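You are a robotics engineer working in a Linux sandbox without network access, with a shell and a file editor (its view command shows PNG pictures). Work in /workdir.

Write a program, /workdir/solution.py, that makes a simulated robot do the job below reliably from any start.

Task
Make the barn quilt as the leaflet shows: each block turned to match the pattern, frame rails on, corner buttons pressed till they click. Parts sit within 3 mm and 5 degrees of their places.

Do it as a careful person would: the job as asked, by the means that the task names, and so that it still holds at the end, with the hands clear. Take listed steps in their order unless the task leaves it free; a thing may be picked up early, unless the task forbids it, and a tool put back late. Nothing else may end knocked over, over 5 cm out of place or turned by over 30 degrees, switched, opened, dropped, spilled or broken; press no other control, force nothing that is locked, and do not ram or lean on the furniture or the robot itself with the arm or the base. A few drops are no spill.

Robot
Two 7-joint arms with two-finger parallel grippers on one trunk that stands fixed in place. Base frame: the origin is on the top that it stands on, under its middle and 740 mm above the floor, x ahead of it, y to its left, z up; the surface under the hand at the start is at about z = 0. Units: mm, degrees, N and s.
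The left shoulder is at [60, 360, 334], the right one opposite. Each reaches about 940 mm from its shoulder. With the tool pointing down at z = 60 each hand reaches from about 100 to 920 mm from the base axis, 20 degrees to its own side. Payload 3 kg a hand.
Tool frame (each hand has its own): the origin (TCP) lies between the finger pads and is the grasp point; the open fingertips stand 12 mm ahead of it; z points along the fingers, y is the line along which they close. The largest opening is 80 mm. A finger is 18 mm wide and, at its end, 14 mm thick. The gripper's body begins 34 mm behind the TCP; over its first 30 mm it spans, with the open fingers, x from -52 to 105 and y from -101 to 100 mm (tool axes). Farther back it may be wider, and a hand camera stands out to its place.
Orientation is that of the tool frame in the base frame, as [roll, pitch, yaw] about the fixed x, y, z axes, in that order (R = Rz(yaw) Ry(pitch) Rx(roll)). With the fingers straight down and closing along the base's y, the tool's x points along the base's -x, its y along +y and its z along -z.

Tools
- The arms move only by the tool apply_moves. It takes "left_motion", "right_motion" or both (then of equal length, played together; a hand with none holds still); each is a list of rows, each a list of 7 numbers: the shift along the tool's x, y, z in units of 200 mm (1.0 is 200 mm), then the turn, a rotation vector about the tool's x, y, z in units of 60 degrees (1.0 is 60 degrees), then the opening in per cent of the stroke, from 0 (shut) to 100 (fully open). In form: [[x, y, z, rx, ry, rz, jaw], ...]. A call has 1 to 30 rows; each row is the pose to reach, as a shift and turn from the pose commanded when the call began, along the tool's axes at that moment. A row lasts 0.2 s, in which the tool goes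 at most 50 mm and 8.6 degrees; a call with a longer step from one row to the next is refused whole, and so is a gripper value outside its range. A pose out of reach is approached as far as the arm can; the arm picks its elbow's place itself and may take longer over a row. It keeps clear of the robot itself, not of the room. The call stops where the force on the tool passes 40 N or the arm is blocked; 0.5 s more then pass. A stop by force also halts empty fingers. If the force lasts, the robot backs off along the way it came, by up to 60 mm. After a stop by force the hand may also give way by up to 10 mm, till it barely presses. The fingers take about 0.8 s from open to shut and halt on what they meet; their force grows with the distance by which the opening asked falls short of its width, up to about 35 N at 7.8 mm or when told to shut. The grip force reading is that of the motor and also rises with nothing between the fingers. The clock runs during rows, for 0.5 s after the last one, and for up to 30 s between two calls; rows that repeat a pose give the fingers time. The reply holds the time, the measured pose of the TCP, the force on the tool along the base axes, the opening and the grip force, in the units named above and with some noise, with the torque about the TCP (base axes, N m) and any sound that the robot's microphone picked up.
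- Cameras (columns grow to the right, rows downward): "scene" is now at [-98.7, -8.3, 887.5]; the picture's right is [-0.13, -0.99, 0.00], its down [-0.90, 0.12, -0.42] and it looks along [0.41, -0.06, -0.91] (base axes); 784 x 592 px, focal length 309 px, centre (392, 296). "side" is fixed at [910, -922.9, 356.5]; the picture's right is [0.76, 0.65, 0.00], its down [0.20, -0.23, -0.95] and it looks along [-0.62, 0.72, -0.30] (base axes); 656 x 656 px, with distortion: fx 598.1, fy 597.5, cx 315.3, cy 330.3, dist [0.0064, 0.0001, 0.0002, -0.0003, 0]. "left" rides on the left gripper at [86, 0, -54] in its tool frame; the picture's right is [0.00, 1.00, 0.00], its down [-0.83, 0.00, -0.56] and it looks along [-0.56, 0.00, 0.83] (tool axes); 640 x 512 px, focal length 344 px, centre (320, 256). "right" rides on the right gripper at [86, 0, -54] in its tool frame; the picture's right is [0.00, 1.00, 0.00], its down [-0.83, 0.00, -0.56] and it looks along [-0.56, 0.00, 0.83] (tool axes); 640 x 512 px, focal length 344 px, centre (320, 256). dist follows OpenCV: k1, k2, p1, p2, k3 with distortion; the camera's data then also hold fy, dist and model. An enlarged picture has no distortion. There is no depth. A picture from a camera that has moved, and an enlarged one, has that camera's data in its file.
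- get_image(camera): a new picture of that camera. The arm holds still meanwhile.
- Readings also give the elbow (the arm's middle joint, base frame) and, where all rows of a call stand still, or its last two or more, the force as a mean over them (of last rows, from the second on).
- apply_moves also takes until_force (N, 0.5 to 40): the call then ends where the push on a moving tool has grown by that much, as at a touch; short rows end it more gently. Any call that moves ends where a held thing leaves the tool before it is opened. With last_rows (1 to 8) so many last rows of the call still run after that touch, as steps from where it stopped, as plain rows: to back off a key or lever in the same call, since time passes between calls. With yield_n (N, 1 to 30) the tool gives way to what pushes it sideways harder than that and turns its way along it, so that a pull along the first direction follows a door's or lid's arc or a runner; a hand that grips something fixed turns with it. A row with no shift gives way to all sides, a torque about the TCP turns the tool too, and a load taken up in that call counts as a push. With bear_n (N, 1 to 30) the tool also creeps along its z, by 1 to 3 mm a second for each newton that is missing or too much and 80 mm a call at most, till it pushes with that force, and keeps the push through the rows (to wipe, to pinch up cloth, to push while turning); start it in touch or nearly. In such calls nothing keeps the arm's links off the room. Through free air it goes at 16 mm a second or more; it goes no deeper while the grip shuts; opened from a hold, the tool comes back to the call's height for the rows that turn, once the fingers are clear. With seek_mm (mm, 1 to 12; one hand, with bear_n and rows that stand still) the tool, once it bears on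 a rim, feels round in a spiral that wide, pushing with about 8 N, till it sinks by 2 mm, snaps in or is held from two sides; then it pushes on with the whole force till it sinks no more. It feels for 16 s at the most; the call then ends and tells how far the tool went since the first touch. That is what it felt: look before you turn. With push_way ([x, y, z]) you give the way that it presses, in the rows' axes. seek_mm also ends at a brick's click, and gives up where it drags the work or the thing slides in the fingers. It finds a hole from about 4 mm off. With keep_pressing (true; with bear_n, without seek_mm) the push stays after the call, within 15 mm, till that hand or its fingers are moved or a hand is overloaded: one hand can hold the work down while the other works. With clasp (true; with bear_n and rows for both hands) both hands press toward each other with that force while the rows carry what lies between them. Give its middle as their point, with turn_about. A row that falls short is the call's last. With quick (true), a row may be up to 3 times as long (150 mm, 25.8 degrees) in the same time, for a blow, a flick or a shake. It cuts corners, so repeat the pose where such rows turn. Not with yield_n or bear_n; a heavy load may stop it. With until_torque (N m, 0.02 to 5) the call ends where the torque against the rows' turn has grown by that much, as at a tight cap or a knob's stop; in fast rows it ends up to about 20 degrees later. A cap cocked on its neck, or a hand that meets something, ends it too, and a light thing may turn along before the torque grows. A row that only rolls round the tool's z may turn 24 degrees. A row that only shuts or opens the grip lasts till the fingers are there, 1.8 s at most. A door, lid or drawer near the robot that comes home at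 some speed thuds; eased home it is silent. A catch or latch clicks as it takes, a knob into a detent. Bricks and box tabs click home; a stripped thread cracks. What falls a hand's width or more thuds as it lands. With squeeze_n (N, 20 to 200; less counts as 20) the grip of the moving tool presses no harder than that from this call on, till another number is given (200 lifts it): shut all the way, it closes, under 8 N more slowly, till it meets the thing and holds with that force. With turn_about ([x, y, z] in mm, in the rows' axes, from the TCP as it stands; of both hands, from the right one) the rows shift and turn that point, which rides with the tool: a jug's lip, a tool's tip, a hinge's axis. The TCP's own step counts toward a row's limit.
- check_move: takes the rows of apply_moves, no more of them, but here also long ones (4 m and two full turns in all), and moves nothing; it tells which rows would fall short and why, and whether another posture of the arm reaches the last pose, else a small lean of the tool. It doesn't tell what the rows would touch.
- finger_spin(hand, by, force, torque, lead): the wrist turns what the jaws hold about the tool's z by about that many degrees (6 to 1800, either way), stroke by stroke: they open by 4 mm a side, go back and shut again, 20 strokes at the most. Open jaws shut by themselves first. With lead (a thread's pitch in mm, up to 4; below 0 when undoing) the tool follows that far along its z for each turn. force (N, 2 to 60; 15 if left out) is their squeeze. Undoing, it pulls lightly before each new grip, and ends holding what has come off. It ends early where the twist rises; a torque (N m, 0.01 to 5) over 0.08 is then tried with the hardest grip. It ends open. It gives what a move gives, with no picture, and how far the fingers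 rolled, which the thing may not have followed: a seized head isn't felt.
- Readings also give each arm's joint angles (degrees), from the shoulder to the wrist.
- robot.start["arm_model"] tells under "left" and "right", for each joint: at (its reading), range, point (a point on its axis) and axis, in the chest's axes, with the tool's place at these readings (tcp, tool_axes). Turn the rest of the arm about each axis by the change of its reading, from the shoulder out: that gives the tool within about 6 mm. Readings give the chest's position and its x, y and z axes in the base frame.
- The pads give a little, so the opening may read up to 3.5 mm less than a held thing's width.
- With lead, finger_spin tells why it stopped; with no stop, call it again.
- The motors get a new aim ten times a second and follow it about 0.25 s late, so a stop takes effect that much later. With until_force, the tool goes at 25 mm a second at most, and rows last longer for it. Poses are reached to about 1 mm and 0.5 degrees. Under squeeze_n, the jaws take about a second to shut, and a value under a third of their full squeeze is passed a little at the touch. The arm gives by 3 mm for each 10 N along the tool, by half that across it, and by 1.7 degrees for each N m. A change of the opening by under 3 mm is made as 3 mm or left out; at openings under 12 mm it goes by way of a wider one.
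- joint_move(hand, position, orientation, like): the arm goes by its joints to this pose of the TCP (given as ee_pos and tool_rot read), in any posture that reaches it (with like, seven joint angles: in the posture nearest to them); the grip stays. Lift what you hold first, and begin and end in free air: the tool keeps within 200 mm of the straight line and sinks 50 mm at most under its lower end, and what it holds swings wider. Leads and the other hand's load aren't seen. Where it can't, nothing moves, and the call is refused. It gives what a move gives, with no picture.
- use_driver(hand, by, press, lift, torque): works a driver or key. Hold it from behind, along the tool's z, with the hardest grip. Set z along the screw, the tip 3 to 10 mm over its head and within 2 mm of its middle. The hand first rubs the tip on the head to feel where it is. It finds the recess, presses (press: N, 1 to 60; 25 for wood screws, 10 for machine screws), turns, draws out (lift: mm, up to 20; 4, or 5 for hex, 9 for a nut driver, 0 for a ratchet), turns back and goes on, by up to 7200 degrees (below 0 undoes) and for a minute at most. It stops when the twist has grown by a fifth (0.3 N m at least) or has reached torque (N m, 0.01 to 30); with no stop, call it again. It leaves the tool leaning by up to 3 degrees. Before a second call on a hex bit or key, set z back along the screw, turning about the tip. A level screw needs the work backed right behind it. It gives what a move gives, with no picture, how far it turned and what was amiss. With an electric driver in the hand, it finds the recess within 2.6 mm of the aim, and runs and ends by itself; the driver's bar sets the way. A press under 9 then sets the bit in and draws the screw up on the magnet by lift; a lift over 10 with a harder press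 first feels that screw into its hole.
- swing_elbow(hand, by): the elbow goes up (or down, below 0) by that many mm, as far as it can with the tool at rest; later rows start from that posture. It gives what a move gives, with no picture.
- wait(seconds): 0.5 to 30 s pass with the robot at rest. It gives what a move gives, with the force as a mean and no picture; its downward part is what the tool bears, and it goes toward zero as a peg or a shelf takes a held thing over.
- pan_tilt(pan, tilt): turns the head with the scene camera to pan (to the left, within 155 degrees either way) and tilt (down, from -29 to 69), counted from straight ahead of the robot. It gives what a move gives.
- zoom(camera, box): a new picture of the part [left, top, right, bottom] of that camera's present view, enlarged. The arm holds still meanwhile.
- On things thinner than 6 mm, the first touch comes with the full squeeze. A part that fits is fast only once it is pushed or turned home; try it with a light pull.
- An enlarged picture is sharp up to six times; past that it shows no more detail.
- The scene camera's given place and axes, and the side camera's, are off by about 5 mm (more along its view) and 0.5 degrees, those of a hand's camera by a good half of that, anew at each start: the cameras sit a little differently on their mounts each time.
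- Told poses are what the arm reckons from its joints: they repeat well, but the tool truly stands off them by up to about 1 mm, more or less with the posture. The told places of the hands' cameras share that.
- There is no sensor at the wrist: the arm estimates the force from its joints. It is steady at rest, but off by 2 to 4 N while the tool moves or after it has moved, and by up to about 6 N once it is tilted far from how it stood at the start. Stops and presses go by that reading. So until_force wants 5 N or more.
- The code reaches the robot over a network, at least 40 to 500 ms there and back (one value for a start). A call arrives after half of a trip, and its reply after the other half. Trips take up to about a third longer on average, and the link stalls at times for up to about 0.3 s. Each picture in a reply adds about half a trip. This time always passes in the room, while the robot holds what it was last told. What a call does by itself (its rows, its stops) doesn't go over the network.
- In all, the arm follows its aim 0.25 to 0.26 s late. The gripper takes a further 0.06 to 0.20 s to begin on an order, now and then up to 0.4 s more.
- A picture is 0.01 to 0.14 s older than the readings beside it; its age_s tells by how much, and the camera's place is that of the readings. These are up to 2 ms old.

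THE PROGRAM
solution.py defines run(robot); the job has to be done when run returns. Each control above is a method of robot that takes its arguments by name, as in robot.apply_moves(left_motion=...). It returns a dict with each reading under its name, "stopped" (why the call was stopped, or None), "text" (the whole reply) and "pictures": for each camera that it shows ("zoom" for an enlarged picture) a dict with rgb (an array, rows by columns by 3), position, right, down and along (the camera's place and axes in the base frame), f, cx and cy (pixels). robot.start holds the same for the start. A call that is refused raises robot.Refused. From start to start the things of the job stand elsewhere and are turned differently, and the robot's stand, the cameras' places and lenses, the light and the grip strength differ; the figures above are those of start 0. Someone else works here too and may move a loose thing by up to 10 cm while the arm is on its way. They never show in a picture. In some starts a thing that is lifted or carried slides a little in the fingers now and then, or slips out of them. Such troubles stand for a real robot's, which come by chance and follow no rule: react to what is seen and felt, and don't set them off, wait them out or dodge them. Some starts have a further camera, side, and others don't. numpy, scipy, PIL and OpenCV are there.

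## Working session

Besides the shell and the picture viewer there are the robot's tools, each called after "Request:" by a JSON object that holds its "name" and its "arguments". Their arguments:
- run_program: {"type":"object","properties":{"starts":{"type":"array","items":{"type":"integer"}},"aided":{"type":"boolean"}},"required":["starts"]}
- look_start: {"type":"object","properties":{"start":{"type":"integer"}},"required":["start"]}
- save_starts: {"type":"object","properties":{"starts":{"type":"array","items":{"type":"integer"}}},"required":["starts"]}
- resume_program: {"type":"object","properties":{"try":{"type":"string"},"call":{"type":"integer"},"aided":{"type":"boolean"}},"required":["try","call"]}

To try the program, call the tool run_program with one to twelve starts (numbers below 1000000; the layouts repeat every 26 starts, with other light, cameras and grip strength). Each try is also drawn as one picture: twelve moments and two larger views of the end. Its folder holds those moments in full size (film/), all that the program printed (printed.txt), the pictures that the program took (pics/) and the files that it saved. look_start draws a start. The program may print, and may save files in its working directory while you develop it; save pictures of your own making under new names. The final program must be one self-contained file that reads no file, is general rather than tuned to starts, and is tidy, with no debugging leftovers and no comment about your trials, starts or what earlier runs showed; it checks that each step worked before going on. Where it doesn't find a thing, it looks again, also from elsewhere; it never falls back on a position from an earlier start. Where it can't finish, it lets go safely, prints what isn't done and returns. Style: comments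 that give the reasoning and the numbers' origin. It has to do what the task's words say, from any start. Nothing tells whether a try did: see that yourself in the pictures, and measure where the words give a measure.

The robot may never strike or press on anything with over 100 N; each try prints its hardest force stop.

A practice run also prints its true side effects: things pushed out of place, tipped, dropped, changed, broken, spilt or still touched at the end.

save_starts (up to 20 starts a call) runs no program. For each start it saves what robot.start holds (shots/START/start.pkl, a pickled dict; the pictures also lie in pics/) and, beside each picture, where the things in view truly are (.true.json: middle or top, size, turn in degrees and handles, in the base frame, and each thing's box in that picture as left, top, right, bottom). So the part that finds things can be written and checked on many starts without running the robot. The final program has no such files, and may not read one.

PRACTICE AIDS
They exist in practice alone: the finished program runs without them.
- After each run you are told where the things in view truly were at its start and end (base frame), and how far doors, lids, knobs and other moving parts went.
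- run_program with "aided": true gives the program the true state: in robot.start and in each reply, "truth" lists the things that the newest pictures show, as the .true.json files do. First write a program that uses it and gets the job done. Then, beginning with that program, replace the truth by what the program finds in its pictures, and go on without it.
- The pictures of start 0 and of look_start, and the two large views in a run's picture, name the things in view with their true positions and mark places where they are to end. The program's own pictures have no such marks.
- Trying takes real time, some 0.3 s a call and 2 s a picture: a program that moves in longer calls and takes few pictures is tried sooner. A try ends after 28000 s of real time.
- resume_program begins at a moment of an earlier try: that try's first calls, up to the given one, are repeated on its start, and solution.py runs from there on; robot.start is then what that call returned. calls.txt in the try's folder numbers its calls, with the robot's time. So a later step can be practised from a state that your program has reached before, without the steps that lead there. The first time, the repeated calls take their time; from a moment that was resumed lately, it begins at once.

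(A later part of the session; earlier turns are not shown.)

```bash
cd /workdir; cat src/d_vision.py src/e_room.py
```

```text
# ------------------------------------------------------------------------------------ vision

# Colour classes by log(R/G) and log(B/G) less those of the table, which takes out the cast of
# camera and light: the middle of each class and its spread.
HUES = np.array([(0, 0, 0.07), (0.19, -0.11, 0.08), (0.44, -0.45, 0.11), (0.42, -1.5, 0.22),
                 (1.45, -0.12, 0.25), (-0.26, 0.58, 0.14), (-0.31, -0.42, 0.12)], np.float32)


class Camera:
    """What has been learnt about one camera: its true mount and how it shows the table."""

    def __init__(self):
        self.mount = np.eye(4)      # the true pose in the frame of the told one
        self.calibrated = False
        self.table_hue = None

    def label(self, rgb):
        logs = np.log(rgb + 6)
        hue = np.dstack([logs[..., 0] - logs[..., 1], logs[..., 2] - logs[..., 1]])
        self.follow_table(hue[::4, ::4][rgb[::4, ::4, 1] > 60])
        hue -= self.table_hue
        misfit = [((hue[..., 0] - a) ** 2 + (hue[..., 1] - b) ** 2) / spread ** 2 for a, b, spread in HUES]
        return np.argmin(misfit, 0).astype(np.uint8)

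    def follow_table(self, hues):
        """Of the pale colours the table's is the bluest; later pictures only correct it."""
        if self.table_hue is None:
            pale = hues[np.abs(hues).max(1) < 0.42]
            bluish = pale[:, 1] - pale[:, 0]
            self.table_hue = np.median(pale[bluish >= np.percentile(bluish, 88)], 0)
        for _ in range(2):
            table = hues[np.linalg.norm(hues - self.table_hue, axis=1) < 0.08]
            if len(table) > 1500:
                self.table_hue = np.median(table, 0)


class View:
    """A picture with its camera's pose and the colour class of each pixel."""

    def __init__(self, picture, camera):
        axes = np.c_[picture["right"], picture["down"], picture["along"]]
        self.told = pose(picture["position"], Rotation.from_matrix(axes).as_matrix())
        self.camera, self.focal = camera, picture["f"]
        self.centre = np.array([picture["cx"], picture["cy"]]) - 0.5      # pixel centres at whole numbers
        self.rgb = cv2.GaussianBlur(picture["rgb"].astype(np.float32), (0, 0), 0.8)
        self.labels = camera.label(self.rgb)

    @property
    def T(self):
        return self.told @ self.camera.mount

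    def local(self, points):
        T = self.T
        return (points - T[:3, 3]) @ T[:3, :3]

    def pixels(self, local):
        return self.centre + self.focal * local[..., :2] / np.maximum(local[..., 2:], 1)

    def read(self, pixels):
        height, width = self.labels.shape
        u, v = np.rint(pixels[..., 0]).astype(int), np.rint(pixels[..., 1]).astype(int)
        inside = (u >= 0) & (u < width) & (v >= 0) & (v < height)
        return np.where(inside, self.labels[v * inside, u * inside], UNSEEN)

    def labels_at(self, points):
        return self.read(self.pixels(self.local(points)))

    def hide(self, points):
        """Mark what the convex hull of these points covers as unseen."""
        local = self.local(points)
        local = local[local[:, 2] > 10]
        if len(local) > 2:
            hull = cv2.convexHull(np.clip(self.pixels(local), -2e4, 2e4).astype(np.int32))
            cv2.fillConvexPoly(self.labels, hull, UNSEEN)

    def hide_balls(self, centres, radii):
        for centre, radius in zip(centres, radii):
            sight = centre - self.T[:3, 3]
            distance = np.linalg.norm(sight)
            if distance > 1.1 * radius:
                across = np.linalg.svd(sight[None])[2][1:]
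                rim = circle(radius * distance / np.sqrt(distance ** 2 - radius ** 2), 0, sides=14)
                self.hide(centre + rim[:, :2] @ across)

    def without(self, solids):
        """This view with some more things hidden."""
        view = copy.copy(self)
        view.labels = self.labels.copy()
        for points in solids:
            view.hide(points)
        return view


def outline_points(view, T, corners):
    """Points along the outline of a convex solid (in its frame) and the outward normals there."""
    local = view.local(apply(T, corners))
    points, normals = [np.zeros((0, 3))], [np.zeros((0, 2))]
    if local[:, 2].min() > 5:
        pixels = view.pixels(local)
        hull = cv2.convexHull(pixels.astype(np.float32), returnPoints=False)[:, 0]
        for i, j in zip(hull, np.roll(hull, -1)):
            side = pixels[j] - pixels[i]
            length = np.hypot(*side)
            if length > 1.5:
                count = int(np.clip(length / 7, 1, 50))
                share = (np.arange(count) + 0.5) / count
                points.append(corners[i] + share[:, None] * (corners[j] - corners[i]))
                normals.append(np.tile([side[1] / length, -side[0] / length], (count, 1)))
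    return np.vstack(points), np.vstack(normals)


def find_edges(view, pixels, normals, inner, outer, span):
    """Along each normal, the strongest step from an inner to an outer class within span pixels.
    Where both are wood, the inner side is the pale one.  Gives offsets, found and visible."""
    offsets = np.arange(-span - 5, span + 6)
    line = (pixels[:, None] + offsets[:, None] * normals[:, None]).astype(np.float32)
    labels = view.read(line)
    rgb = cv2.remap(view.rgb, line[..., 0], line[..., 1], cv2.INTER_LINEAR)

    def window(values, *shifts):
        return sum(values[:, 5 + k:6 + k + 2 * span] for k in shifts)

    fits = window((inner[:, None] >> labels) & 1, -4, -3, -2) + window((outer[:, None] >> labels) & 1, 2, 3, 4) == 6
    before, after = window(rgb, -3, -2, -1), window(rgb, 1, 2, 3)
    contrast = np.log((before + 18) / (after + 18))
    strength = fits * np.where((inner == outer)[:, None], contrast.mean(2) - 0.1, np.abs(contrast).max(2))
    rows, best = np.arange(len(line)), strength.argmax(1)
    profile = (rgb * (before - after)[rows, best][:, None]).sum(2)
    slope = profile[:, :-2] - profile[:, 2:]
    peak = best + 2 + slope[rows[:, None], best[:, None] + np.arange(2, 7)].argmax(1)
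    a, b, c = (slope[rows, peak + k] for k in (-1, 0, 1))
    fraction = np.clip(0.5 * (a - c) / np.minimum(a - 2 * b + c, -1e-3), -1, 1)
    visible = (labels[:, span + 1:span + 10] != UNSEEN).all(1)
    return offsets[peak + 1] + fraction, strength[rows, best] > 0.1, visible


class Edges:
    """The edges that a view shows near the outlines of a thing at pose T, within span mm."""

    def __init__(self, view, T, outlines, span):
        traced = [outline_points(view, T, corners) for corners, _, _ in outlines]
        points, normals = (np.vstack(column) for column in zip(*traced))
        inner, outer = (np.repeat([o[k] for o in outlines], [len(p) for p, _ in traced]) for k in (1, 2))
        local = view.local(apply(T, points))
        pixels = view.pixels(local)
        keep = view.read(pixels) != UNSEEN
        self.view, self.visible, self.scale = view, 0, 1.0
        self.points, self.normals, self.targets = points[:0], normals[:0], pixels[:0]
        if keep.any():
            self.scale = view.focal / np.median(local[keep, 2])
            self.span = int(np.clip(span * self.scale, 2, 40))
            offsets, found, visible = find_edges(view, pixels[keep], normals[keep], inner[keep], outer[keep], self.span)
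            self.visible = max(visible.sum(), found.sum())
            self.points, self.normals = points[keep][found], normals[keep][found]
            self.targets = pixels[keep][found] + offsets[found, None] * self.normals

    def misfit(self, T):
        """The misses in pixels, and their change with a step of the thing and of the camera."""
        local = self.view.local(apply(T, self.points))
        miss = ((self.targets - self.view.pixels(local)) * self.normals).sum(1)
        gain = np.c_[self.normals, -(self.normals * local[:, :2]).sum(1) / local[:, 2]] * self.view.focal / local[:, 2:]
        in_thing = gain @ self.view.T[:3, :3].T @ T[:3, :3]
        return miss, np.c_[in_thing, np.cross(self.points, in_thing)], -np.c_[gain, np.cross(local, gain)]


def weights(miss, scale):
    """Cauchy weights; neighbouring points share their errors, so each counts as 1.5 px uncertain."""
    return 1 / (1 + (miss / scale) ** 2) / 1.5 ** 2


def doubt(shifts, turns):
    """The weights of a prior with these standard deviations in mm and degrees."""
    return np.diag(1 / np.r_[shifts, np.radians(turns)] ** 2)


class Fit:
    """The pose near a guess at which a thing's outlines lie on the edges in a view.
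    share: the part of the visible outline that was found; spread: the doubt left in each axis."""

    def __init__(self, view, guess, outlines, prior, spans=(6, 3, 1.5)):
        self.T = guess
        for span in spans:
            edges = Edges(view, self.T, outlines, span)
            for scale in np.maximum(0.5, span * edges.scale * np.array([0.5, 0.25, 0.12, 0.06])):
                miss, J, _ = edges.misfit(self.T)
                weighted = J.T * weights(miss, scale)
                normal = weighted @ J + prior
                self.T = self.T @ nudge(np.linalg.solve(normal, weighted @ miss - prior @ step_of(inverse(guess) @ self.T)))
        self.count = int((np.abs(edges.misfit(self.T)[0]) < 1.5).sum())
        self.visible = edges.visible
        self.share = self.count / max(edges.visible, 12)
        self.spread = np.sqrt(np.diag(np.linalg.inv(normal)))


def calibrate(camera, views, board):
    """Fit the camera's mount and the level board's pose to views of it from several sides."""
    outlines = board.outlines()
    loose = doubt([8, 8, 5], [1, 1, 4])
    starts = [Fit(view, board.T, outlines, loose, (14, 8, 4, 2)) for view in views]
    edges = [Edges(view, fit.T, outlines, 1.2) for view, fit in zip(views, starts) if fit.share > 0.5]
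    if len(edges) < 2:
        return False
    prior = np.zeros((12, 12))
    prior[:6, :6] = doubt([50, 50, 0.002], [0.002, 0.002, 20])
    prior[6:, 6:] = doubt([0.4, 0.4, 0.6], [0.04] * 3)      # a tenth of the told doubt: see below
    first = board.T = flat(*starts[0].T[:2, 3], yaw_of(starts[0].T))
    # The arm's own error of up to 1 mm is common to all points of a view, so the pictures
    # are worth some ten times less than their points suggest; the prior is tightened instead.
    for scale in (20, 20, 10, 5, 3, 3):
        miss, of_board, of_camera = (np.concatenate(c) for c in zip(*(e.misfit(board.T) for e in edges)))
        J = np.c_[of_board, of_camera]
        weighted = J.T * weights(miss, scale)
        drift = np.r_[step_of(inverse(first) @ board.T), step_of(camera.mount)]
        step = np.linalg.solve(weighted @ J + prior, weighted @ miss - prior @ drift)
        board.T, camera.mount = board.T @ nudge(step[:6]), camera.mount @ nudge(step[6:])
    camera.calibrated = True
    return True


def votes(count, **worth):
    """A table of what each colour class is worth at each of count points."""
    table = np.full((count, UNSEEN + 1), worth.pop("others", 0.0), np.float32)
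    table[:, UNSEEN] = 0
    for name, value in worth.items():
        table[:, {"table": TABLE, "white": WHITE, "wood": WOOD}[name]] = value
    return table


def best_turns(view, points, table, centres, yaws):
    """For a pattern of points put level at each centre: the best mean vote and its yaw."""
    turned = (apply(turn(2, yaws), points) @ view.T[:3, :3]).astype(np.float32)
    origins = view.local(centres).astype(np.float32)
    chunks = np.array_split(origins, 1 + len(origins) * turned.size // 1500000)
    scores = np.concatenate([table[np.arange(len(points)), view.read(view.pixels(c[:, None, None] + turned))].mean(2)
                             for c in chunks])
    return scores.max(1), yaws[scores.argmax(1)]


def pattern(kind):
    """A part's top has to show its colours, and no table may show where its foot is."""
    top = votes(len(kind.top), others=-1.0)
    top[np.arange(len(top)), kind.top_colours] = 1
    foot = votes(len(kind.foot), table=-1.0, white=float(kind.patch is not None))
    foot[:, kind.colour] = 1
    return np.r_[kind.top, kind.foot], np.r_[top, foot]


def grid_over(polygon, stride):
    """A level grid over a convex polygon's bounds, and which of its nodes lie inside."""
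    low, high = polygon.min(0), polygon.max(0)
    nodes = np.dstack(np.meshgrid(np.arange(low[0], high[0], stride), np.arange(low[1], high[1], stride), [0.0]))
    inside = np.zeros(nodes.shape[:2], np.uint8)
    cv2.fillConvexPoly(inside, cv2.convexHull(np.int32((polygon - low) / stride)), 1)
    return nodes, inside > 0


def opened(mask, size):
    return cv2.morphologyEx(mask.astype(np.uint8), cv2.MORPH_OPEN, np.ones((size, size)))


LYING_LEVEL = doubt([10, 10, 0.5], [0.2, 0.2, 10])


def find_parts(view, kind, area, z=0.0):
    """The parts of a kind that lie the right way up at height z within a convex area."""
    nodes, inside = grid_over(area, 3.0)
    labels = view.labels_at(nodes + [0, 0, z + kind.height])
    seeds = cv2.dilate(opened(labels == kind.colour, 3), np.ones((3, 3))) > 0
    centres = nodes[seeds & inside & (labels != TABLE)] + [0, 0, z]
    if not len(centres):
        return []
    yaws = np.zeros(1) if kind.round else np.arange(0, kind.period, 4.0 if kind is RAIL else 9.0)
    scores, yaws = best_turns(view, *pattern(kind), centres, yaws)
    found = []
    while scores.max() > 0.5:
        k = scores.argmax()
        guess = flat(*centres[k, :2], yaws[k], z)
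        scores[(np.abs(apply(inverse(guess), centres)[:, :2]) < kind.half + 0.7 * kind.half[1]).all(1)] = 0
        fit = Fit(view, guess, kind.outlines, LYING_LEVEL, (5, 2))
        if fit.share > 0.45 and fit.spread[:2].max() < 3 and all(gap(fit.T, T) > 15 for T in found):
            found.append(flat(*fit.T[:2, 3], yaw_of(fit.T), z))
    return found


def find_board(view, board, area):
    """The fit of the board within a convex area, or None; its yaw is taken nearest the last one."""
    around = apply(QUARTERS, lattice([BOARD_HALF + 12], np.linspace(-90, 90, 7), [0])).reshape(-1, 3)
    bare = not any(place.filled for place in board.places)
    table = np.r_[votes(len(BOARD_FACE), others=-1.0 if bare else 1.0, wood=1.0, table=-1.0),
                  votes(len(around), wood=-1.0, table=1.0)]
    nodes, inside = grid_over(area, 7.0)
    covered = ~np.isin(view.labels_at(nodes + [0, 0, BOARD_TOP]), (TABLE, UNSEEN))
    centres = nodes[inside & (cv2.blur(np.float32(covered), (15, 15)) > 0.6)]
    if not len(centres):
        return None
    scores, yaws = best_turns(view, np.r_[BOARD_FACE, around], table, centres, yaw_of(board.T) + np.arange(-45, 45, 5.0))
    k = scores.argmax()
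    fit = Fit(view, flat(*centres[k, :2], yaws[k]), board.outlines(), doubt([10, 10, 2], [0.3, 0.3, 5]), (10, 6, 3, 1.5))
    return fit if scores[k] > 0.35 and fit.share > 0.35 else None


# ---------------------------------------------------------------------------------- the room

# The leaflet is an A3 sheet leaning back at 62 degrees on a foot; its frame has the origin in
# the middle of the lower edge and x toward the wall.
LEAFLET_HALF, LEAFLET_BACK, LEAFLET_TOP, LEAFLET_FOOT = 210.0, 140.0, 270.0, 195.0
SLOPE = np.array([LEAFLET_BACK, 0, LEAFLET_TOP])
LEAFLET_SOLID = np.vstack([lattice([0], np.linspace(-LEAFLET_HALF, LEAFLET_HALF, 9), [0]) + share * edge
                           for share in np.linspace(0, 1, 7) for edge in (SLOPE, np.array([LEAFLET_FOOT, 0, 0]))])
# The head's mast as the cameras show it: a round foot, a plate across it and a leaning pole.
MAST_FOOT_RADIUS, MAST_FOOT_TOP = 50.0, 42.0
PLATE_MIDDLE, PLATE_HALF = np.array([-14.0, 0, 92]), np.array([86.0, 28, 10])
POLE_FOOT, POLE_AXIS, POLE_RADIUS = np.array([11.0, 0, 0]), np.array([-0.158, 0, 0.987]), 18.0
# The robot keeps its hands out of a cylinder of this radius and height round each arm's base.
BASE_RADIUS, BASE_TOP = 112.0, 158.0


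def outside(*distances):
    """The distance from a solid, given those from its faces, which stand square to each other."""
    return np.sqrt(sum(np.maximum(d, 0) ** 2 for d in distances)) + np.minimum(np.max(distances, 0), 0)


def ball_gaps(points, centres, radii):
    """How far each point is from the nearest of the balls."""
    squares = (points ** 2).sum(-1)[..., None] - 2 * points @ np.swapaxes(centres, -1, -2) + (centres ** 2).sum(-1)[..., None, :]
    return (np.sqrt(np.maximum(squares, 0)) - radii).min(-1)


def hide_robot(view, postures, own=None):
    """Hide the mast and the arms; of the hand that carries the camera only the fingers show."""
    view.hide(circle(MAST_FOOT_RADIUS + 5, 0, MAST_FOOT_TOP + 5))
    view.hide(circle(40, MAST_FOOT_TOP, 105))
    view.hide(PLATE_MIDDLE + lattice(*[(-1, 1)] * 3) * (PLATE_HALF + 5))
    pole = POLE_FOOT + np.arange(100, 790, 25)[:, None] * POLE_AXIS
    view.hide((pole[:, None] + circle(POLE_RADIUS + 5, 0, sides=8)).reshape(-1, 3))
    for hand, q in postures.items():
        frames = link_frames(hand, q)
        shown = BALL_LINK < (5 if hand == own else 9)
        view.hide_balls(ball_centres(frames)[shown], BALL_RADIUS[shown] + 6)
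        if hand != own:
            view.hide(apply(frames[8], finger_points(STROKE + 10)))


def hide_fingers(view, opening):
    """Hide the camera's own fingers, with 1.5 mm to spare and more while its mount is in doubt."""
    spare = 1.5 if view.camera.calibrated else 6.0
    tool = view.told @ inverse(CAMERA)
    pad = lattice((-FINGER_HALF - spare, FINGER_HALF + spare), (-spare - 1.5, FINGER_THICK + spare), (FINGERTIP + spare, -10))
    root = np.r_[pad[pad[:, 2] < 0] * [1, 1, 0.3], lattice((-11 - spare, 13 + spare), (5 - spare, 40 + spare), (-30, -45))]
    for side, piece in itertools.product((1, -1), (pad, root)):
        view.hide(apply(tool, (piece + [0, opening / 2, 0]) * [1, side, 1]))


class Room:
    """The things that stay: the table, the wall behind it, the leaflet and other clutter."""

    def __init__(self, view):
        self.table, self.half = self.find_table(view)
        self.leaflet = self.find_leaflet(view)
        self.clutter = np.zeros((0, 3))

    def find_clutter(self, view):
        """With the kit hidden in the view: what covers the table both at its surface and 50 mm
        up is some tall thing.  It is kept as the middles of a layer of balls."""
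        nodes, tall = grid_over(self.area(25), 8.0)
        for z in (0, 50):
            other = ~np.isin(view.labels_at(nodes + [0, 0, z]), (TABLE, UNSEEN))
            tall &= cv2.blur(np.float32(other), (5, 5)) > 0.55
        self.clutter = nodes[::3, ::3][opened(tall, 4)[::3, ::3] > 0] + [0, 0, 70]

    def area(self, margin=0.0):
        return apply(self.table, box_corners(*(self.half - margin), 0))[:, :2]

    @staticmethod
    def find_table(view):
        """The rectangle round the table's colour that lies along most of its visible border.
        Its x axis points across it, to the wall."""
        nodes, _ = grid_over(np.array([(-700, -1100), (1200, 1000)]), 6.0)
        labels = view.labels_at(nodes)
        _, patches, sizes, _ = cv2.connectedComponentsWithStats(opened(labels == TABLE, 5))
        table = (patches > 0) & (sizes[patches, cv2.CC_STAT_AREA] > 300)
        if table.sum() < 5000:
            raise Setback("the table is not to be seen")
        rim = table & (cv2.erode(np.uint8(table), np.ones((3, 3))) == 0)
        true_edge = cv2.dilate(np.uint8((labels != TABLE) & (labels != UNSEEN)), np.ones((3, 3)))[rim] > 0
        yaws = np.arange(-45, 45, 0.5)
        turned = apply(turn(2, -yaws), nodes[rim])[..., :2]
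        low, high = turned.min(1, keepdims=True), turned.max(1, keepdims=True)
        k = np.exp(-np.minimum(turned - low, high - turned).min(2) / 8)[:, true_edge].sum(1).argmax()
        middle, half = (low + high)[k, 0] / 2, (high - low)[k, 0] / 2
        T = turn(2, yaws[k]) @ shift(*middle)
        return (T, half) if half[0] < half[1] else (T @ turn(2, -np.copysign(90, yaws[k])), half[::-1])

    def find_leaflet(self, view):
        """The sheet's white border with table beside it and below it; it stands near the wall."""
        across = np.linspace(-1, 1, 15)[:, None] * [0, LEAFLET_HALF - 7, 0]
        sides = np.vstack([share * SLOPE + [[0, -1, 0], [0, 1, 0]] * np.array(LEAFLET_HALF) for share in np.linspace(0.05, 0.5, 8)])
        border = np.r_[across + 0.035 * SLOPE, sides * [1, 0.97, 1]]
        beside = np.r_[across - [9, 0, 0], sides * [1, 1.04, 1]]
        table = np.r_[votes(len(border), white=1.0, table=-1.0), votes(len(beside), white=-0.5, table=1.0)]
        wall = self.half[0]
        centres = apply(self.table, lattice(np.arange(wall - 380, wall - 120, 9), np.arange(-350, 350, 12), [0]))
        yaws = yaw_of(self.table) + np.arange(-24, 25, 3.0)
        for _ in range(2):      # a coarse and a fine search; the fine one takes the middle of the best
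            scores, best = best_turns(view, np.r_[border, beside], table, centres, yaws)
            top = scores >= scores.max() - 0.01
            found = flat(*centres[top, :2].mean(0), best[top].mean())
            centres = apply(found, lattice(np.arange(-12, 13, 2), np.arange(-21, 22, 3), [0]))
            yaws = yaw_of(found) + np.arange(-3, 3.1, 0.5)
        if scores.max() < 0.3:
            raise Setback("the leaflet is not to be seen")
        return found

    def clearance(self, points):
        """How far points are from these things and the mast, beyond a margin for each of them
        that covers the doubt of its place."""
        x, y, z = np.moveaxis(points, -1, 0)
        wall = self.half[0] - (points - self.table[:3, 3]) @ self.table[:3, 0] - 30
        u, v, _ = np.moveaxis((points - self.leaflet[:3, 3]) @ self.leaflet[:3, :3], -1, 0)
        front = np.maximum((z * LEAFLET_BACK - u * LEAFLET_TOP) / np.linalg.norm(SLOPE), z - LEAFLET_TOP)
        leaflet = outside(front, np.abs(v) - LEAFLET_HALF) - 15
        foot = outside(np.hypot(x, y) - MAST_FOOT_RADIUS, z - MAST_FOOT_TOP) - 3
        plate = outside(*np.moveaxis(np.abs(points - PLATE_MIDDLE) - PLATE_HALF, -1, 0)) - 4
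        pole = np.hypot(y, (points - POLE_FOOT) @ np.cross(POLE_AXIS, [0, 1, 0])) - POLE_RADIUS - 16
        gaps = [wall, leaflet, foot, plate, pole]
        if len(self.clutter):
            gaps.append(ball_gaps(points, self.clutter, 60.0))
        return np.min(gaps, 0)
```

```bash
cd /workdir; cat src/f_plan.py src/g_rig.py
```

```text
# ------------------------------------------------------------------------------------ motion

HOVER = 30.0          # this far above a grasp the fingertips clear even an upright button
FREE_AIR = 55.0       # moves by the joints keep the whole hand above this height
MOVING, WRIST = BALL_LINK >= 2, BALL_LINK >= 6
SHOULDER, LIMB = (BALL_LINK >= 1) & (BALL_LINK <= 3), (BALL_LINK >= 3) & (BALL_LINK <= 7)
BASE_CENTRES = np.vstack([BALL_CENTRE[BALL_LINK == 0] + [*at, 0] for at in SHOULDERS.values()])
BASE_RADII = np.tile(BALL_RADIUS[BALL_LINK == 0], 2)
# The robot's own check lets the hand camera come 14 mm nearer to a base than its ball would.
KEPT_OFF = (BALL_RADIUS - 14 * (np.arange(len(BALL_RADIUS)) == CAMERA_BALL))[WRIST]
AJAR = 30.0           # the opening of an empty hand on its way
EMPTY_HAND, EMPTY_FINGERS = hand_points(AJAR), finger_points(AJAR)[::4]
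JOINT_EFFORT = np.array([1, 1, 1, 1, 0.6, 0.6, 0.3])


class Ground:
    """The heights of what lies on the table, on a 1 mm grid; each thing is grown by 2 mm."""
    CORNER, SIZE = np.array([-800, -1200]), np.array([2100, 2400])

    def __init__(self, solids):
        self.heights, self.top = np.zeros(self.SIZE, np.uint8), 0
        for points in sorted(solids, key=lambda points: points[:, 2].max()):
            hull = cv2.convexHull(self.cells(points)[:, ::-1].copy())
            self.top = int(round(points[:, 2].max()))
            cv2.fillConvexPoly(self.heights, hull, self.top)
            cv2.polylines(self.heights, [hull], True, self.top, 3)

    def cells(self, points):
        return np.clip(np.rint(points[..., :2] - self.CORNER), 0, self.SIZE - 1).astype(np.int32)

    def headroom(self, T, points):
        """How far the lowest of the points stays above the ground, at each of the poses T."""
        points = apply(T, points)
        i, j = np.moveaxis(self.cells(points), -1, 0)
        return (points[..., 2] - self.heights[i, j]).min(-1)


class Motion:
    """Where one arm can go while the other stands in a given posture.  A load is a set of points
    in the tool frame: the fingers and what they hold."""

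    def __init__(self, hand, room, other_posture, refused):
        self.hand, self.room, self.refused = hand, room, refused
        frames = link_frames(OTHER[hand], other_posture)
        self.other = np.r_[ball_centres(frames), [frames[8, :3, 3]]], np.r_[BALL_RADIUS, 50]

    def gaps(self, q, load):
        """What is left of each margin in postures q; the margins cover the model's errors."""
        frames = link_frames(self.hand, q)
        balls, tool = ball_centres(frames), frames[..., 8, :, :]
        moving, wrist, load = balls[..., MOVING, :], balls[..., WRIST, :], apply(tool, load)
        gaps = [np.minimum(self.room.clearance(moving), ball_gaps(moving, *self.other) - 18) - BALL_RADIUS[MOVING],
                ball_gaps(wrist, balls[..., SHOULDER, :], BALL_RADIUS[SHOULDER]) - BALL_RADIUS[WRIST] - 12,
                balls[..., LIMB, 2] - BALL_RADIUS[LIMB] - 45,
                np.minimum(self.room.clearance(load), ball_gaps(load, BASE_CENTRES, BASE_RADII) - 3)]
        for at in SHOULDERS.values():
            gaps.append(outside(np.linalg.norm(wrist[..., :2] - at, axis=-1) - BASE_RADIUS, wrist[..., 2] - BASE_TOP) - KEPT_OFF)
        for T in self.refused:      # poses that the robot could not take, with 10 degrees as 20 mm
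            gaps.append(np.linalg.norm((tool - T)[..., :3, :] * [80, 80, 80, 1], axis=(-1, -2))[..., None] - 20)
        return np.concatenate(gaps, -1)

    def settle(self, guesses, goals, load):
        """The postures that guesses lead to at goal poses, and their awkwardness, which grows
        near a margin or a joint's stop and is infinite where the pose can't be taken."""
        q, arrived = reach(self.hand, guesses, goals, 25)
        clearance, slack = self.gaps(q, load).min(-1), np.minimum(q - LOWEST, HIGHEST - q).min(1)
        cost = np.maximum(15 - clearance, 0) / 5 + np.maximum(6 - slack, 0) / 2
        return q, np.where(arrived & (clearance > 0), cost, np.inf)

    def solve(self, goals, load):
        """The same without guesses; the elbow is swung aside only where that helps much."""
        postures, costs = np.zeros((len(goals), 7)), np.full(len(goals), np.inf)
        for swing in (0, 45, -45):
            todo = np.flatnonzero(costs > 3)
            if len(todo):
                q, cost = self.settle(first_guess(self.hand, goals[todo], swing), goals[todo], load)
                better = cost + abs(swing) / 30 < costs[todo]
                postures[todo[better]], costs[todo[better]] = q[better], cost[better] + abs(swing) / 30
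        return postures, costs

    def descend(self, guesses, ends, load):
        """Settle at the height of a carry over each end pose, then down at it."""
        above, high_cost = self.settle(guesses, shift(z=30) @ ends, load)
        q, cost = self.settle(above, ends, load)
        return q, np.maximum(cost, high_cost)

    def follow(self, q, paths, load):
        """The first of these paths of poses that the arm can follow from posture q, and its
        posture at the end; or None.  Where it starts inside a margin, it may go no deeper."""
        least = np.minimum(self.gaps(q, load) - 2, 0)
        length = max(map(len, paths))
        poses = np.array([path + path[-1:] * (length - len(path)) for path in paths])
        alive, postures = np.arange(len(paths)), np.tile(q, (len(paths), 1))
        for k in range(length):
            moved, arrived = reach(self.hand, postures, poses[alive, k], 6)
            good = arrived & (np.abs(moved - postures).max(1) < 25) & (self.gaps(moved, load) > least).all(1)
            alive, postures = alive[good], moved[good]
            if not len(alive):
                return None
        return paths[alive[0]], postures[0]

    def polar(self, T):
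        x, y = np.moveaxis(T[..., :2, 3] - SHOULDERS[self.hand], -1, 0)
        return np.hypot(x, y), np.degrees(np.arctan2(y, x))

    def way_out(self, q, T, load, lift=HOVER):
        """From a pose near the table straight up by lift, then into free air, slanting off where
        the way up is barred."""
        outward, hover = turn(2, self.polar(T)[1])[:3, :3], shift(z=lift) @ T
        ends = [(0, 0, 70), (50, 0, 50), (100, 0, 35), (-70, 0, 35), (0, 70, 35), (0, -70, 35)]
        return self.follow(q, [along(T, [hover, shift(*outward @ end) @ hover]) for end in ends], load)

    def swung(self, q, A, B):
        """Postures q at poses A, turned by the first and last joints to face poses B.  The last
        joint's range is under a full turn, which decides the way round."""
        q, sweep = q.copy(), self.polar(B)[1] - self.polar(A)[1]
        q[..., 0] += sweep
        q[..., 6] = wrap(q[..., 6] + sweep - heading(B) + heading(A))
        return q

    def arc(self, A, toward, spin):
        """From pose A round the arm's axis to above another pose; the wrist turns by spin."""
        (r0, a0), (r1, a1) = self.polar(A), self.polar(toward)
        count = int(max(np.hypot(r1 - r0, np.radians(a1 - a0) * max(r0, r1)) / 38, abs(a1 - a0 + spin) / 7.5)) + 1
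        share = np.arange(1, count + 1) / count
        poses = turn(2, share * (a1 - a0 + spin)) @ pose((0, 0, A[2, 3]), A[:3, :3])
        azimuth = turn(2, a0 + share * (a1 - a0))
        poses[:, :2, 3] = SHOULDERS[self.hand] + (r0 + share * (r1 - r0))[:, None] * azimuth[:, :2, 0]
        return list(poses)

    def carry(self, q, start, A, B, end, load):
        """Up from start to A, level to B and down to end: directly, or else with the turn of the
        wrist made at some point in the open.  Gives what follow gives."""
        spin = q[6] - self.swung(q, A, B)[6]
        middle = (A[:3, 3] + B[:3, 3]) / 2
        vias = [shift(*middle + offset) for offset in lattice(*[(0, 130, -130, 260, -260)] * 2, [0])]
        vias = sorted((V for V in vias if 260 < self.polar(V)[0] < 680), key=lambda V: gap(A, V) + gap(V, B))
        detours = []
        for via in vias[:10]:
            way = self.arc(A, via, 0)
            way += self.arc(way[-1], via, spin)
            detours.append(way + self.arc(way[-1], B, 0))
        for ways in ([self.arc(A, B, spin)], detours):
            found = ways and self.follow(q, [between(start, A) + way + between(B, end) for way in ways], load)
            if found:
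                return found
        return None

    def in_free_air(self, q):
        """The gaps of postures for a move by the joints with an empty hand."""
        lowest = apply(tool_at(self.hand, q), EMPTY_HAND)[..., 2].min(-1, keepdims=True)
        return np.concatenate([self.gaps(q, EMPTY_FINGERS), lowest - FREE_AIR], -1)

    def route(self, start, goal):
        """Postures that lead from start to goal by straight moves of the joints, or None."""
        least = np.minimum(self.in_free_air(np.array([start, goal])).min(0) - 2, 0)

        def passable(A, B):
            A, B = np.broadcast_arrays(A, B)
            shares = np.linspace(0, 1, 3 + int((np.abs(B - A) * JOINT_EFFORT).max() / 3))
            return (self.in_free_air(A[:, None] + shares[:, None] * (B - A)[:, None]) > least).all((1, 2))

        def effort(A, B):
            return np.linalg.norm((B - A) * JOINT_EFFORT, axis=-1)

        if passable(start[None], goal)[0]:
            return [goal]
        # Stops on the way mix the joints of both ends; half of them have the arm pulled right up.
        random = np.random.default_rng(0)
        stops = start + random.uniform(0, 1, (300, 7)) * (goal - start)
        stops[:, :2] += random.normal((0, -10), (25, 12), (300, 2))
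        stops[::2, [1, 3]] = random.uniform((-70, -165), (25, -70), (150, 2))
        stops[::2, 5] = np.maximum(stops[::2, 1] - stops[::2, 3], 70)
        stops = np.clip(stops, LOWEST, HIGHEST)
        stops = stops[self.in_free_air(stops).min(1) > 15]
        stops = stops[np.argsort(effort(start, stops) + effort(stops, goal))[:70]]
        if not len(stops):
            return None
        early, late = passable(start, stops), passable(stops, goal)
        if (early & late).any():
            return [stops[np.argmax(early & late)], goal]
        pairs = sorted(itertools.product(stops[early], stops[late]),
                       key=lambda p: effort(start, p[0]) + effort(*p) + effort(p[1], goal))[:150]
        return next(([a, b, goal] for a, b in pairs if passable(a[None], b)[0]), None)

    def viewpoints(self, target, distance):
        """Postures that show a point a little above the middle of the picture, where the fingers
        don't cover it, with the yaw of each; the least awkward come first."""
        poses = np.array([tool_pose((0, 0, 0), yaw, tilt) for tilt in (10, 30) for yaw in range(0, 360, 20)])
        poses[:, :3, 3] = target - apply(poses @ CAMERA, distance * np.array([[0, -0.1, 1]]))[:, 0]
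        postures, costs = self.solve(poses, EMPTY_FINGERS)
        costs += np.repeat([0, 0.5], len(poses) // 2)
        return [(postures[k], heading(poses[k])) for k in np.argsort(costs, kind="stable") if costs[k] < np.inf]


# ------------------------------------------------------------------------------------ grasps

def grasp_pose(x, y, tip_height, yaw, tilt):
    """The tool over a point with the lowest corner of its fingers at a given height."""
    drop = FINGERTIP * np.cos(np.radians(tilt)) + FINGER_HALF * abs(np.sin(np.radians(tilt)))
    return tool_pose((x, y, tip_height + drop), yaw, tilt)


def part_grasps(kind, aside):
    """Tool poses in a part's frame, each with a cost that grows with its oddness.

    On the board a finger ends up over a neighbour, so the depth of the grip is how far the part
    must drop when let go.  With 11.5 mm it is already between its neighbours, and it can still
    slide some way in the fingers.  To set a part aside, odder grasps will do."""
    depth = 14.0 if kind.round else 11.5
    yaws = range(0, 360, 30 if kind.round else 180 if kind is RAIL else 90)
    offsets = [0, 18, -18, 35, -35] + [58, -58] * aside if kind is RAIL else [0, 10, -10] + [16, -16] * aside
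    tilts = {0: 0, 15: 1, -12: 2, 30: 3, **({42: 5, 52: 7, -26: 7} if aside else {})}
    for yaw, offset, tilt, shallow in itertools.product(yaws, [0] if kind.round else offsets, tilts, (0, 4.5)):
        x, y, _ = turn(2, yaw)[:3, 0] * offset
        cost = tilts[tilt] + 4 * abs(offset) / kind.half[0] + 1.2 * shallow
        yield grasp_pose(x, y, kind.height - depth + shallow, yaw, tilt), cost


def stud_grasps():
    """The board is slid by a stud, best by the middle one; the fingertips stay 2 mm above it."""
    for x, y, yaw, tilt in itertools.product(*[(0, PITCH, -PITCH)] * 2, range(0, 360, 90), (0, 15, 30)):
        yield grasp_pose(x, y, BOARD_TOP + 2, yaw, tilt), tilt / 15 + np.hypot(x, y) / 20


def release_lift(ground, tools, width):
    """How far above these poses the hand must stop so that it can open 1 mm above the ground."""
    return np.maximum(1 - np.minimum(*(ground.headroom(tools, hand_points(width + k)) for k in (0, 10))), 0)


def load_of(kind, grasp):
    return np.r_[finger_points(2 * kind.half[1] + 10)[::2], apply(inverse(grasp), kind.foot)]


class Plan:
    """How one hand takes a thing and where it brings it.  grasp is the tool in the thing's frame,
    entry the posture in free air from which the hand comes down, way the poses with the thing."""

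    def __init__(self, hand, thing, grasp, opening, entry, goal, way):
        self.hand, self.thing, self.grasp, self.opening = hand, thing, grasp, opening
        self.entry, self.goal, self.way = entry, goal, way
        self.place = None


def picks(motion, ground, T, width, grasps, plays=(20, 12, 7)):
    """Those grasps of a thing at T that have room and reach: (cost, grasp, opening, posture)."""
    poses, costs = (np.array(column) for column in zip(*grasps))
    fits = np.array([ground.headroom(T @ poses, hand_points(width + play)) > 0.5 for play in plays])
    keep = np.flatnonzero(fits.any(0))
    postures, awkward = motion.solve(T @ poses[keep], finger_points(width + plays[0])[::2])
    narrow = fits.argmax(0)
    return [(costs[k] + extra + 2 * narrow[k], poses[k], width + plays[narrow[k]], q)
            for k, q, extra in zip(keep, postures, awkward) if extra < np.inf]


def carry_way(motion, ground, q, kind, T, grasp, goal):
    """The way of a part from T to its release over goal, and the last posture; or None.  It is
    carried just above the tallest thing on the table, so that a slip is a short fall."""
    height = max(ground.top, QUILT_TOP) + 18
    end = goal @ grasp
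    end = shift(z=release_lift(ground, end, 2 * kind.half[1])) @ end
    return motion.carry(q, T @ grasp, levelled(T, height) @ grasp, levelled(goal, height) @ grasp, end, load_of(kind, grasp))


def plan_transfer(motion, ground, parts, goals, aside, posture):
    """The simplest way to bring one of these parts (all of a kind) to one of the goals, which are
    (pose, cost, place), for an arm that now stands in a given posture; or None."""
    kind = parts[0].kind
    width = 2 * kind.half[1]
    tool = tool_at(motion.hand, posture)
    takes = []
    for part in parts:
        for cost, grasp, opening, q in picks(motion, ground, part.T, width, part_grasps(kind, aside)):
            there = gap(part.T @ grasp, tool) < 110 and angle_between(part.T @ grasp, tool) < 6      # no reason to leave
            takes.append((cost + np.linalg.norm((q - posture) * JOINT_EFFORT) / 100 - 1.5 * there, part, grasp, opening, q))
    pairs = sorted(itertools.product(takes, goals), key=lambda pair: pair[0][0] + pair[1][1])
    tries = 0
    for first in range(0, min(len(pairs), 6000), 400):
        batch = pairs[first:first + 400]
        ends = np.array([goal[0] @ take[2] for take, goal in batch])
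        lifts = release_lift(ground, ends, width)
        ends[:, 2, 3] += lifts
        starts = np.array([take[4] for take, _ in batch])
        guesses = motion.swung(starts, tool_at(motion.hand, starts), ends)
        postures, costs = motion.descend(np.clip(guesses, LOWEST, HIGHEST), ends, finger_points(width + 10)[::2])
        costs[lifts > (0.5 if aside else 13.5)] = np.inf
        costs += [take[0] + goal[1] + np.linalg.norm((q - take[4]) * JOINT_EFFORT) / 100 for (take, goal), q in zip(batch, postures)]
        for k in np.argsort(costs + lifts / 6)[:min(12, np.isfinite(costs).sum())]:
            (_, part, grasp, opening, q), (goal, _, place) = batch[k]
            entry = motion.way_out(q, part.T @ grasp, finger_points(opening)[::2])
            way = entry and carry_way(motion, ground, q, kind, part.T, grasp, goal)
            if way and motion.way_out(way[1], way[0][-1], finger_points(width + 10)[::2]):
                plan = Plan(motion.hand, part, grasp, opening, entry[1], goal, way[0])
                plan.place = place
                return plan
            tries += 1
        if tries > 40:
            break
    return None


def serves(motion, T, places):
    """Whether the arm has an easy grasp for each of these places of a board at T."""
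    for kind in reversed(STEPS):      # the outer places are the first to be out of reach
        wanted = [place.on_board for place in places if place.kind is kind]
        easy = np.array([grasp for grasp, cost in part_grasps(kind, False) if cost < 3.1])
        if wanted:
            ends = (shift(z=10) @ T @ np.array(wanted)[:, None] @ easy).reshape(-1, 4, 4)
            _, costs = motion.descend(first_guess(motion.hand, ends, 0), ends, finger_points(2 * kind.half[1] + 10)[::2])
            if (costs.reshape(len(wanted), -1).min(1) > 2).any():
                return False
    return True


def plan_slide(motion, ground, board, goal):
    """How to slide the bare board to a goal by one of its studs; or None.  The studs stand 24 mm
    apart, which leaves a finger 5 mm on each side."""
    takes = picks(motion, ground, board.T, 2 * STUD_HALF, stud_grasps(), plays=(10,))
    for _, grasp, opening, q in sorted(takes, key=lambda take: take[0])[:15]:
        load = finger_points(opening)[::2]
        entry = motion.way_out(q, board.T @ grasp, load)
        way = entry and motion.follow(q, [[T @ grasp for T in between(board.T, goal, 15, 4)]], load)
        if way and motion.way_out(way[1], way[0][-1], load):
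            return Plan(motion.hand, board, grasp, opening, entry[1], goal, way[0])
    return None


# --------------------------------------------------------------------------------- the robot

ROW_UNITS = np.repeat([200.0, np.radians(60)], 3)
# A move by the joints has to stay near the straight line, so long ones are cut into such pieces.
JOINT_STRIDE = np.array([65, 45, 65, 55, 110, 110, 330])


class Rig:
    """The robot's controls and its latest readings, in the terms of this program."""

    def __init__(self, robot):
        self.robot, self.reading = robot, robot.start
        self.cameras = {name: Camera() for name in ("scene", "left", "right")}
        self.openings = {hand: self.width(hand) for hand in SHOULDERS}
        self.refused = {hand: [] for hand in SHOULDERS}      # poses that the robot would not take

    def posture(self, hand):
        return np.array(self.reading[hand + "_joint angles"]) * SIGNS[hand] + ZEROS

    def tool(self, hand):
        angles = self.reading[hand + "_tool_rot"]
        return pose(self.reading[hand + "_ee_pos"], Rotation.from_euler("xyz", angles, degrees=True).as_matrix())

    def width(self, hand):
        return self.reading[hand + "_width"]

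    def call(self, control, **arguments):
        try:
            self.reading = control(**arguments)
        except self.robot.Refused as refusal:
            raise Setback(f"the robot refused: {refusal}") from None

    def rows(self, hand, poses):
        back, jaw = inverse(self.tool(hand)), float(np.clip(100 * self.openings[hand] / STROKE, 0, 100))
        return {hand + "_motion": [(step_of(back @ T) / ROW_UNITS).tolist() + [jaw] for T in poses]}

    def move(self, hand, waypoints, opening=None, stride=40.0):
        """Straight through the waypoints, in calls that turn the hand by less than half a turn."""
        if opening is not None:
            self.openings[hand] = opening
        while len(waypoints):
            poses = along(self.tool(hand), waypoints, stride)
            poses, waypoints = poses[:22], poses[22:]
            self.call(self.robot.apply_moves, **self.rows(hand, poses))
            if self.reading["stopped"]:
                raise Setback(f"the {hand} hand was stopped: {self.reading['stopped']}")
            if np.linalg.norm(self.tool(hand)[:3, 3] - poses[-1][:3, 3]) > 6 or angle_between(self.tool(hand), poses[-1]) > 4:
                self.refused[hand].append(min(poses, key=lambda T: np.linalg.norm((T - self.tool(hand))[:3] * [80, 80, 80, 1])))
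                raise Setback(f"the {hand} hand fell short of its aim")

    def feel(self, hand, goal, force, stride):
        """Go to a goal unless the push grows by so much on the way; tells whether it did.  The
        arm stops 0.25 s late and gives 3 mm for 10 N, so a touch overshoots by 4 N a mm of stride."""
        poses = between(self.tool(hand), goal, stride)
        for first in range(0, len(poses), 30):
            self.call(self.robot.apply_moves, **self.rows(hand, poses[first:first + 30]), until_force=force)
            if self.reading["stopped"]:
                return True
        return False

    def jaws(self, hand, opening):
        self.openings[hand] = opening
        self.call(self.robot.apply_moves, **self.rows(hand, [self.tool(hand)]))
        return self.width(hand)

    def confirm(self, hand, poses):
        """Have the robot's own control try a way in thought; it knows its limits best."""
        poses = poses[:2] + poses[2:-1][::1 + len(poses) // 27] + poses[-1:]
        short = re.search(r"fall short: rows? (\d+)", self.robot.check_move(**self.rows(hand, poses))["text"])
        if short:
            self.refused[hand].append(poses[min(int(short[1]), len(poses)) - 1])
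            raise Setback(f"the {hand} arm can't go the planned way")

    def swing(self, hand, route):
        """Move by the joints through the postures of a route."""
        for goal in route:
            start = self.posture(hand)
            pieces = int((np.abs(goal - start) / JOINT_STRIDE).max()) + 1
            for k in range(pieces):
                self.joint_move(hand, start + (goal - start) * (k + 1) / pieces)

    def joint_move(self, hand, q, halvings=2):
        T = tool_at(hand, q)
        try:
            self.call(self.robot.joint_move, hand=hand, position=T[:3, 3].tolist(), like=((q - ZEROS) * SIGNS[hand]).tolist(),
                      orientation=Rotation.from_matrix(T[:3, :3]).as_euler("xyz", degrees=True).tolist())
        except Setback:
            if not halvings:
                self.refused[hand].append(T)
                raise
            self.joint_move(hand, (self.posture(hand) + q) / 2, halvings - 1)
            self.joint_move(hand, q, halvings - 1)
        if self.reading["stopped"] or apart(hand, self.posture(hand), q) > 80:
            raise Setback(f"the {hand} arm did not come to its posture")

    def view(self, picture, name):
        view = View(picture, self.cameras[name])
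        hide_robot(view, {hand: self.posture(hand) for hand in SHOULDERS}, name)
        if name in SHOULDERS:
            hide_fingers(view, self.width(name))
        return view

    def look(self, name):
        """A picture from rest: an arm creeps on by half a millimetre after its move has ended."""
        self.call(self.robot.wait, seconds=0.5)
        return self.view(self.robot.get_image(camera=name)["pictures"][name], name)

    def zoom(self, whole, point, radius):
        """The part of the head camera's view that shows the table within radius of a point."""
        local = whole.local(point)
        size = np.array(whole.labels.shape[::-1])
        half = np.minimum(radius * whole.focal / local[2] * size / size[1], size / 2)
        middle = np.clip(whole.pixels(local), half, size - half)
        box = [int(value) for value in np.r_[middle - half, middle + half]]
        return self.view(self.robot.zoom(camera="scene", box=box)["pictures"]["zoom"], "scene")
```

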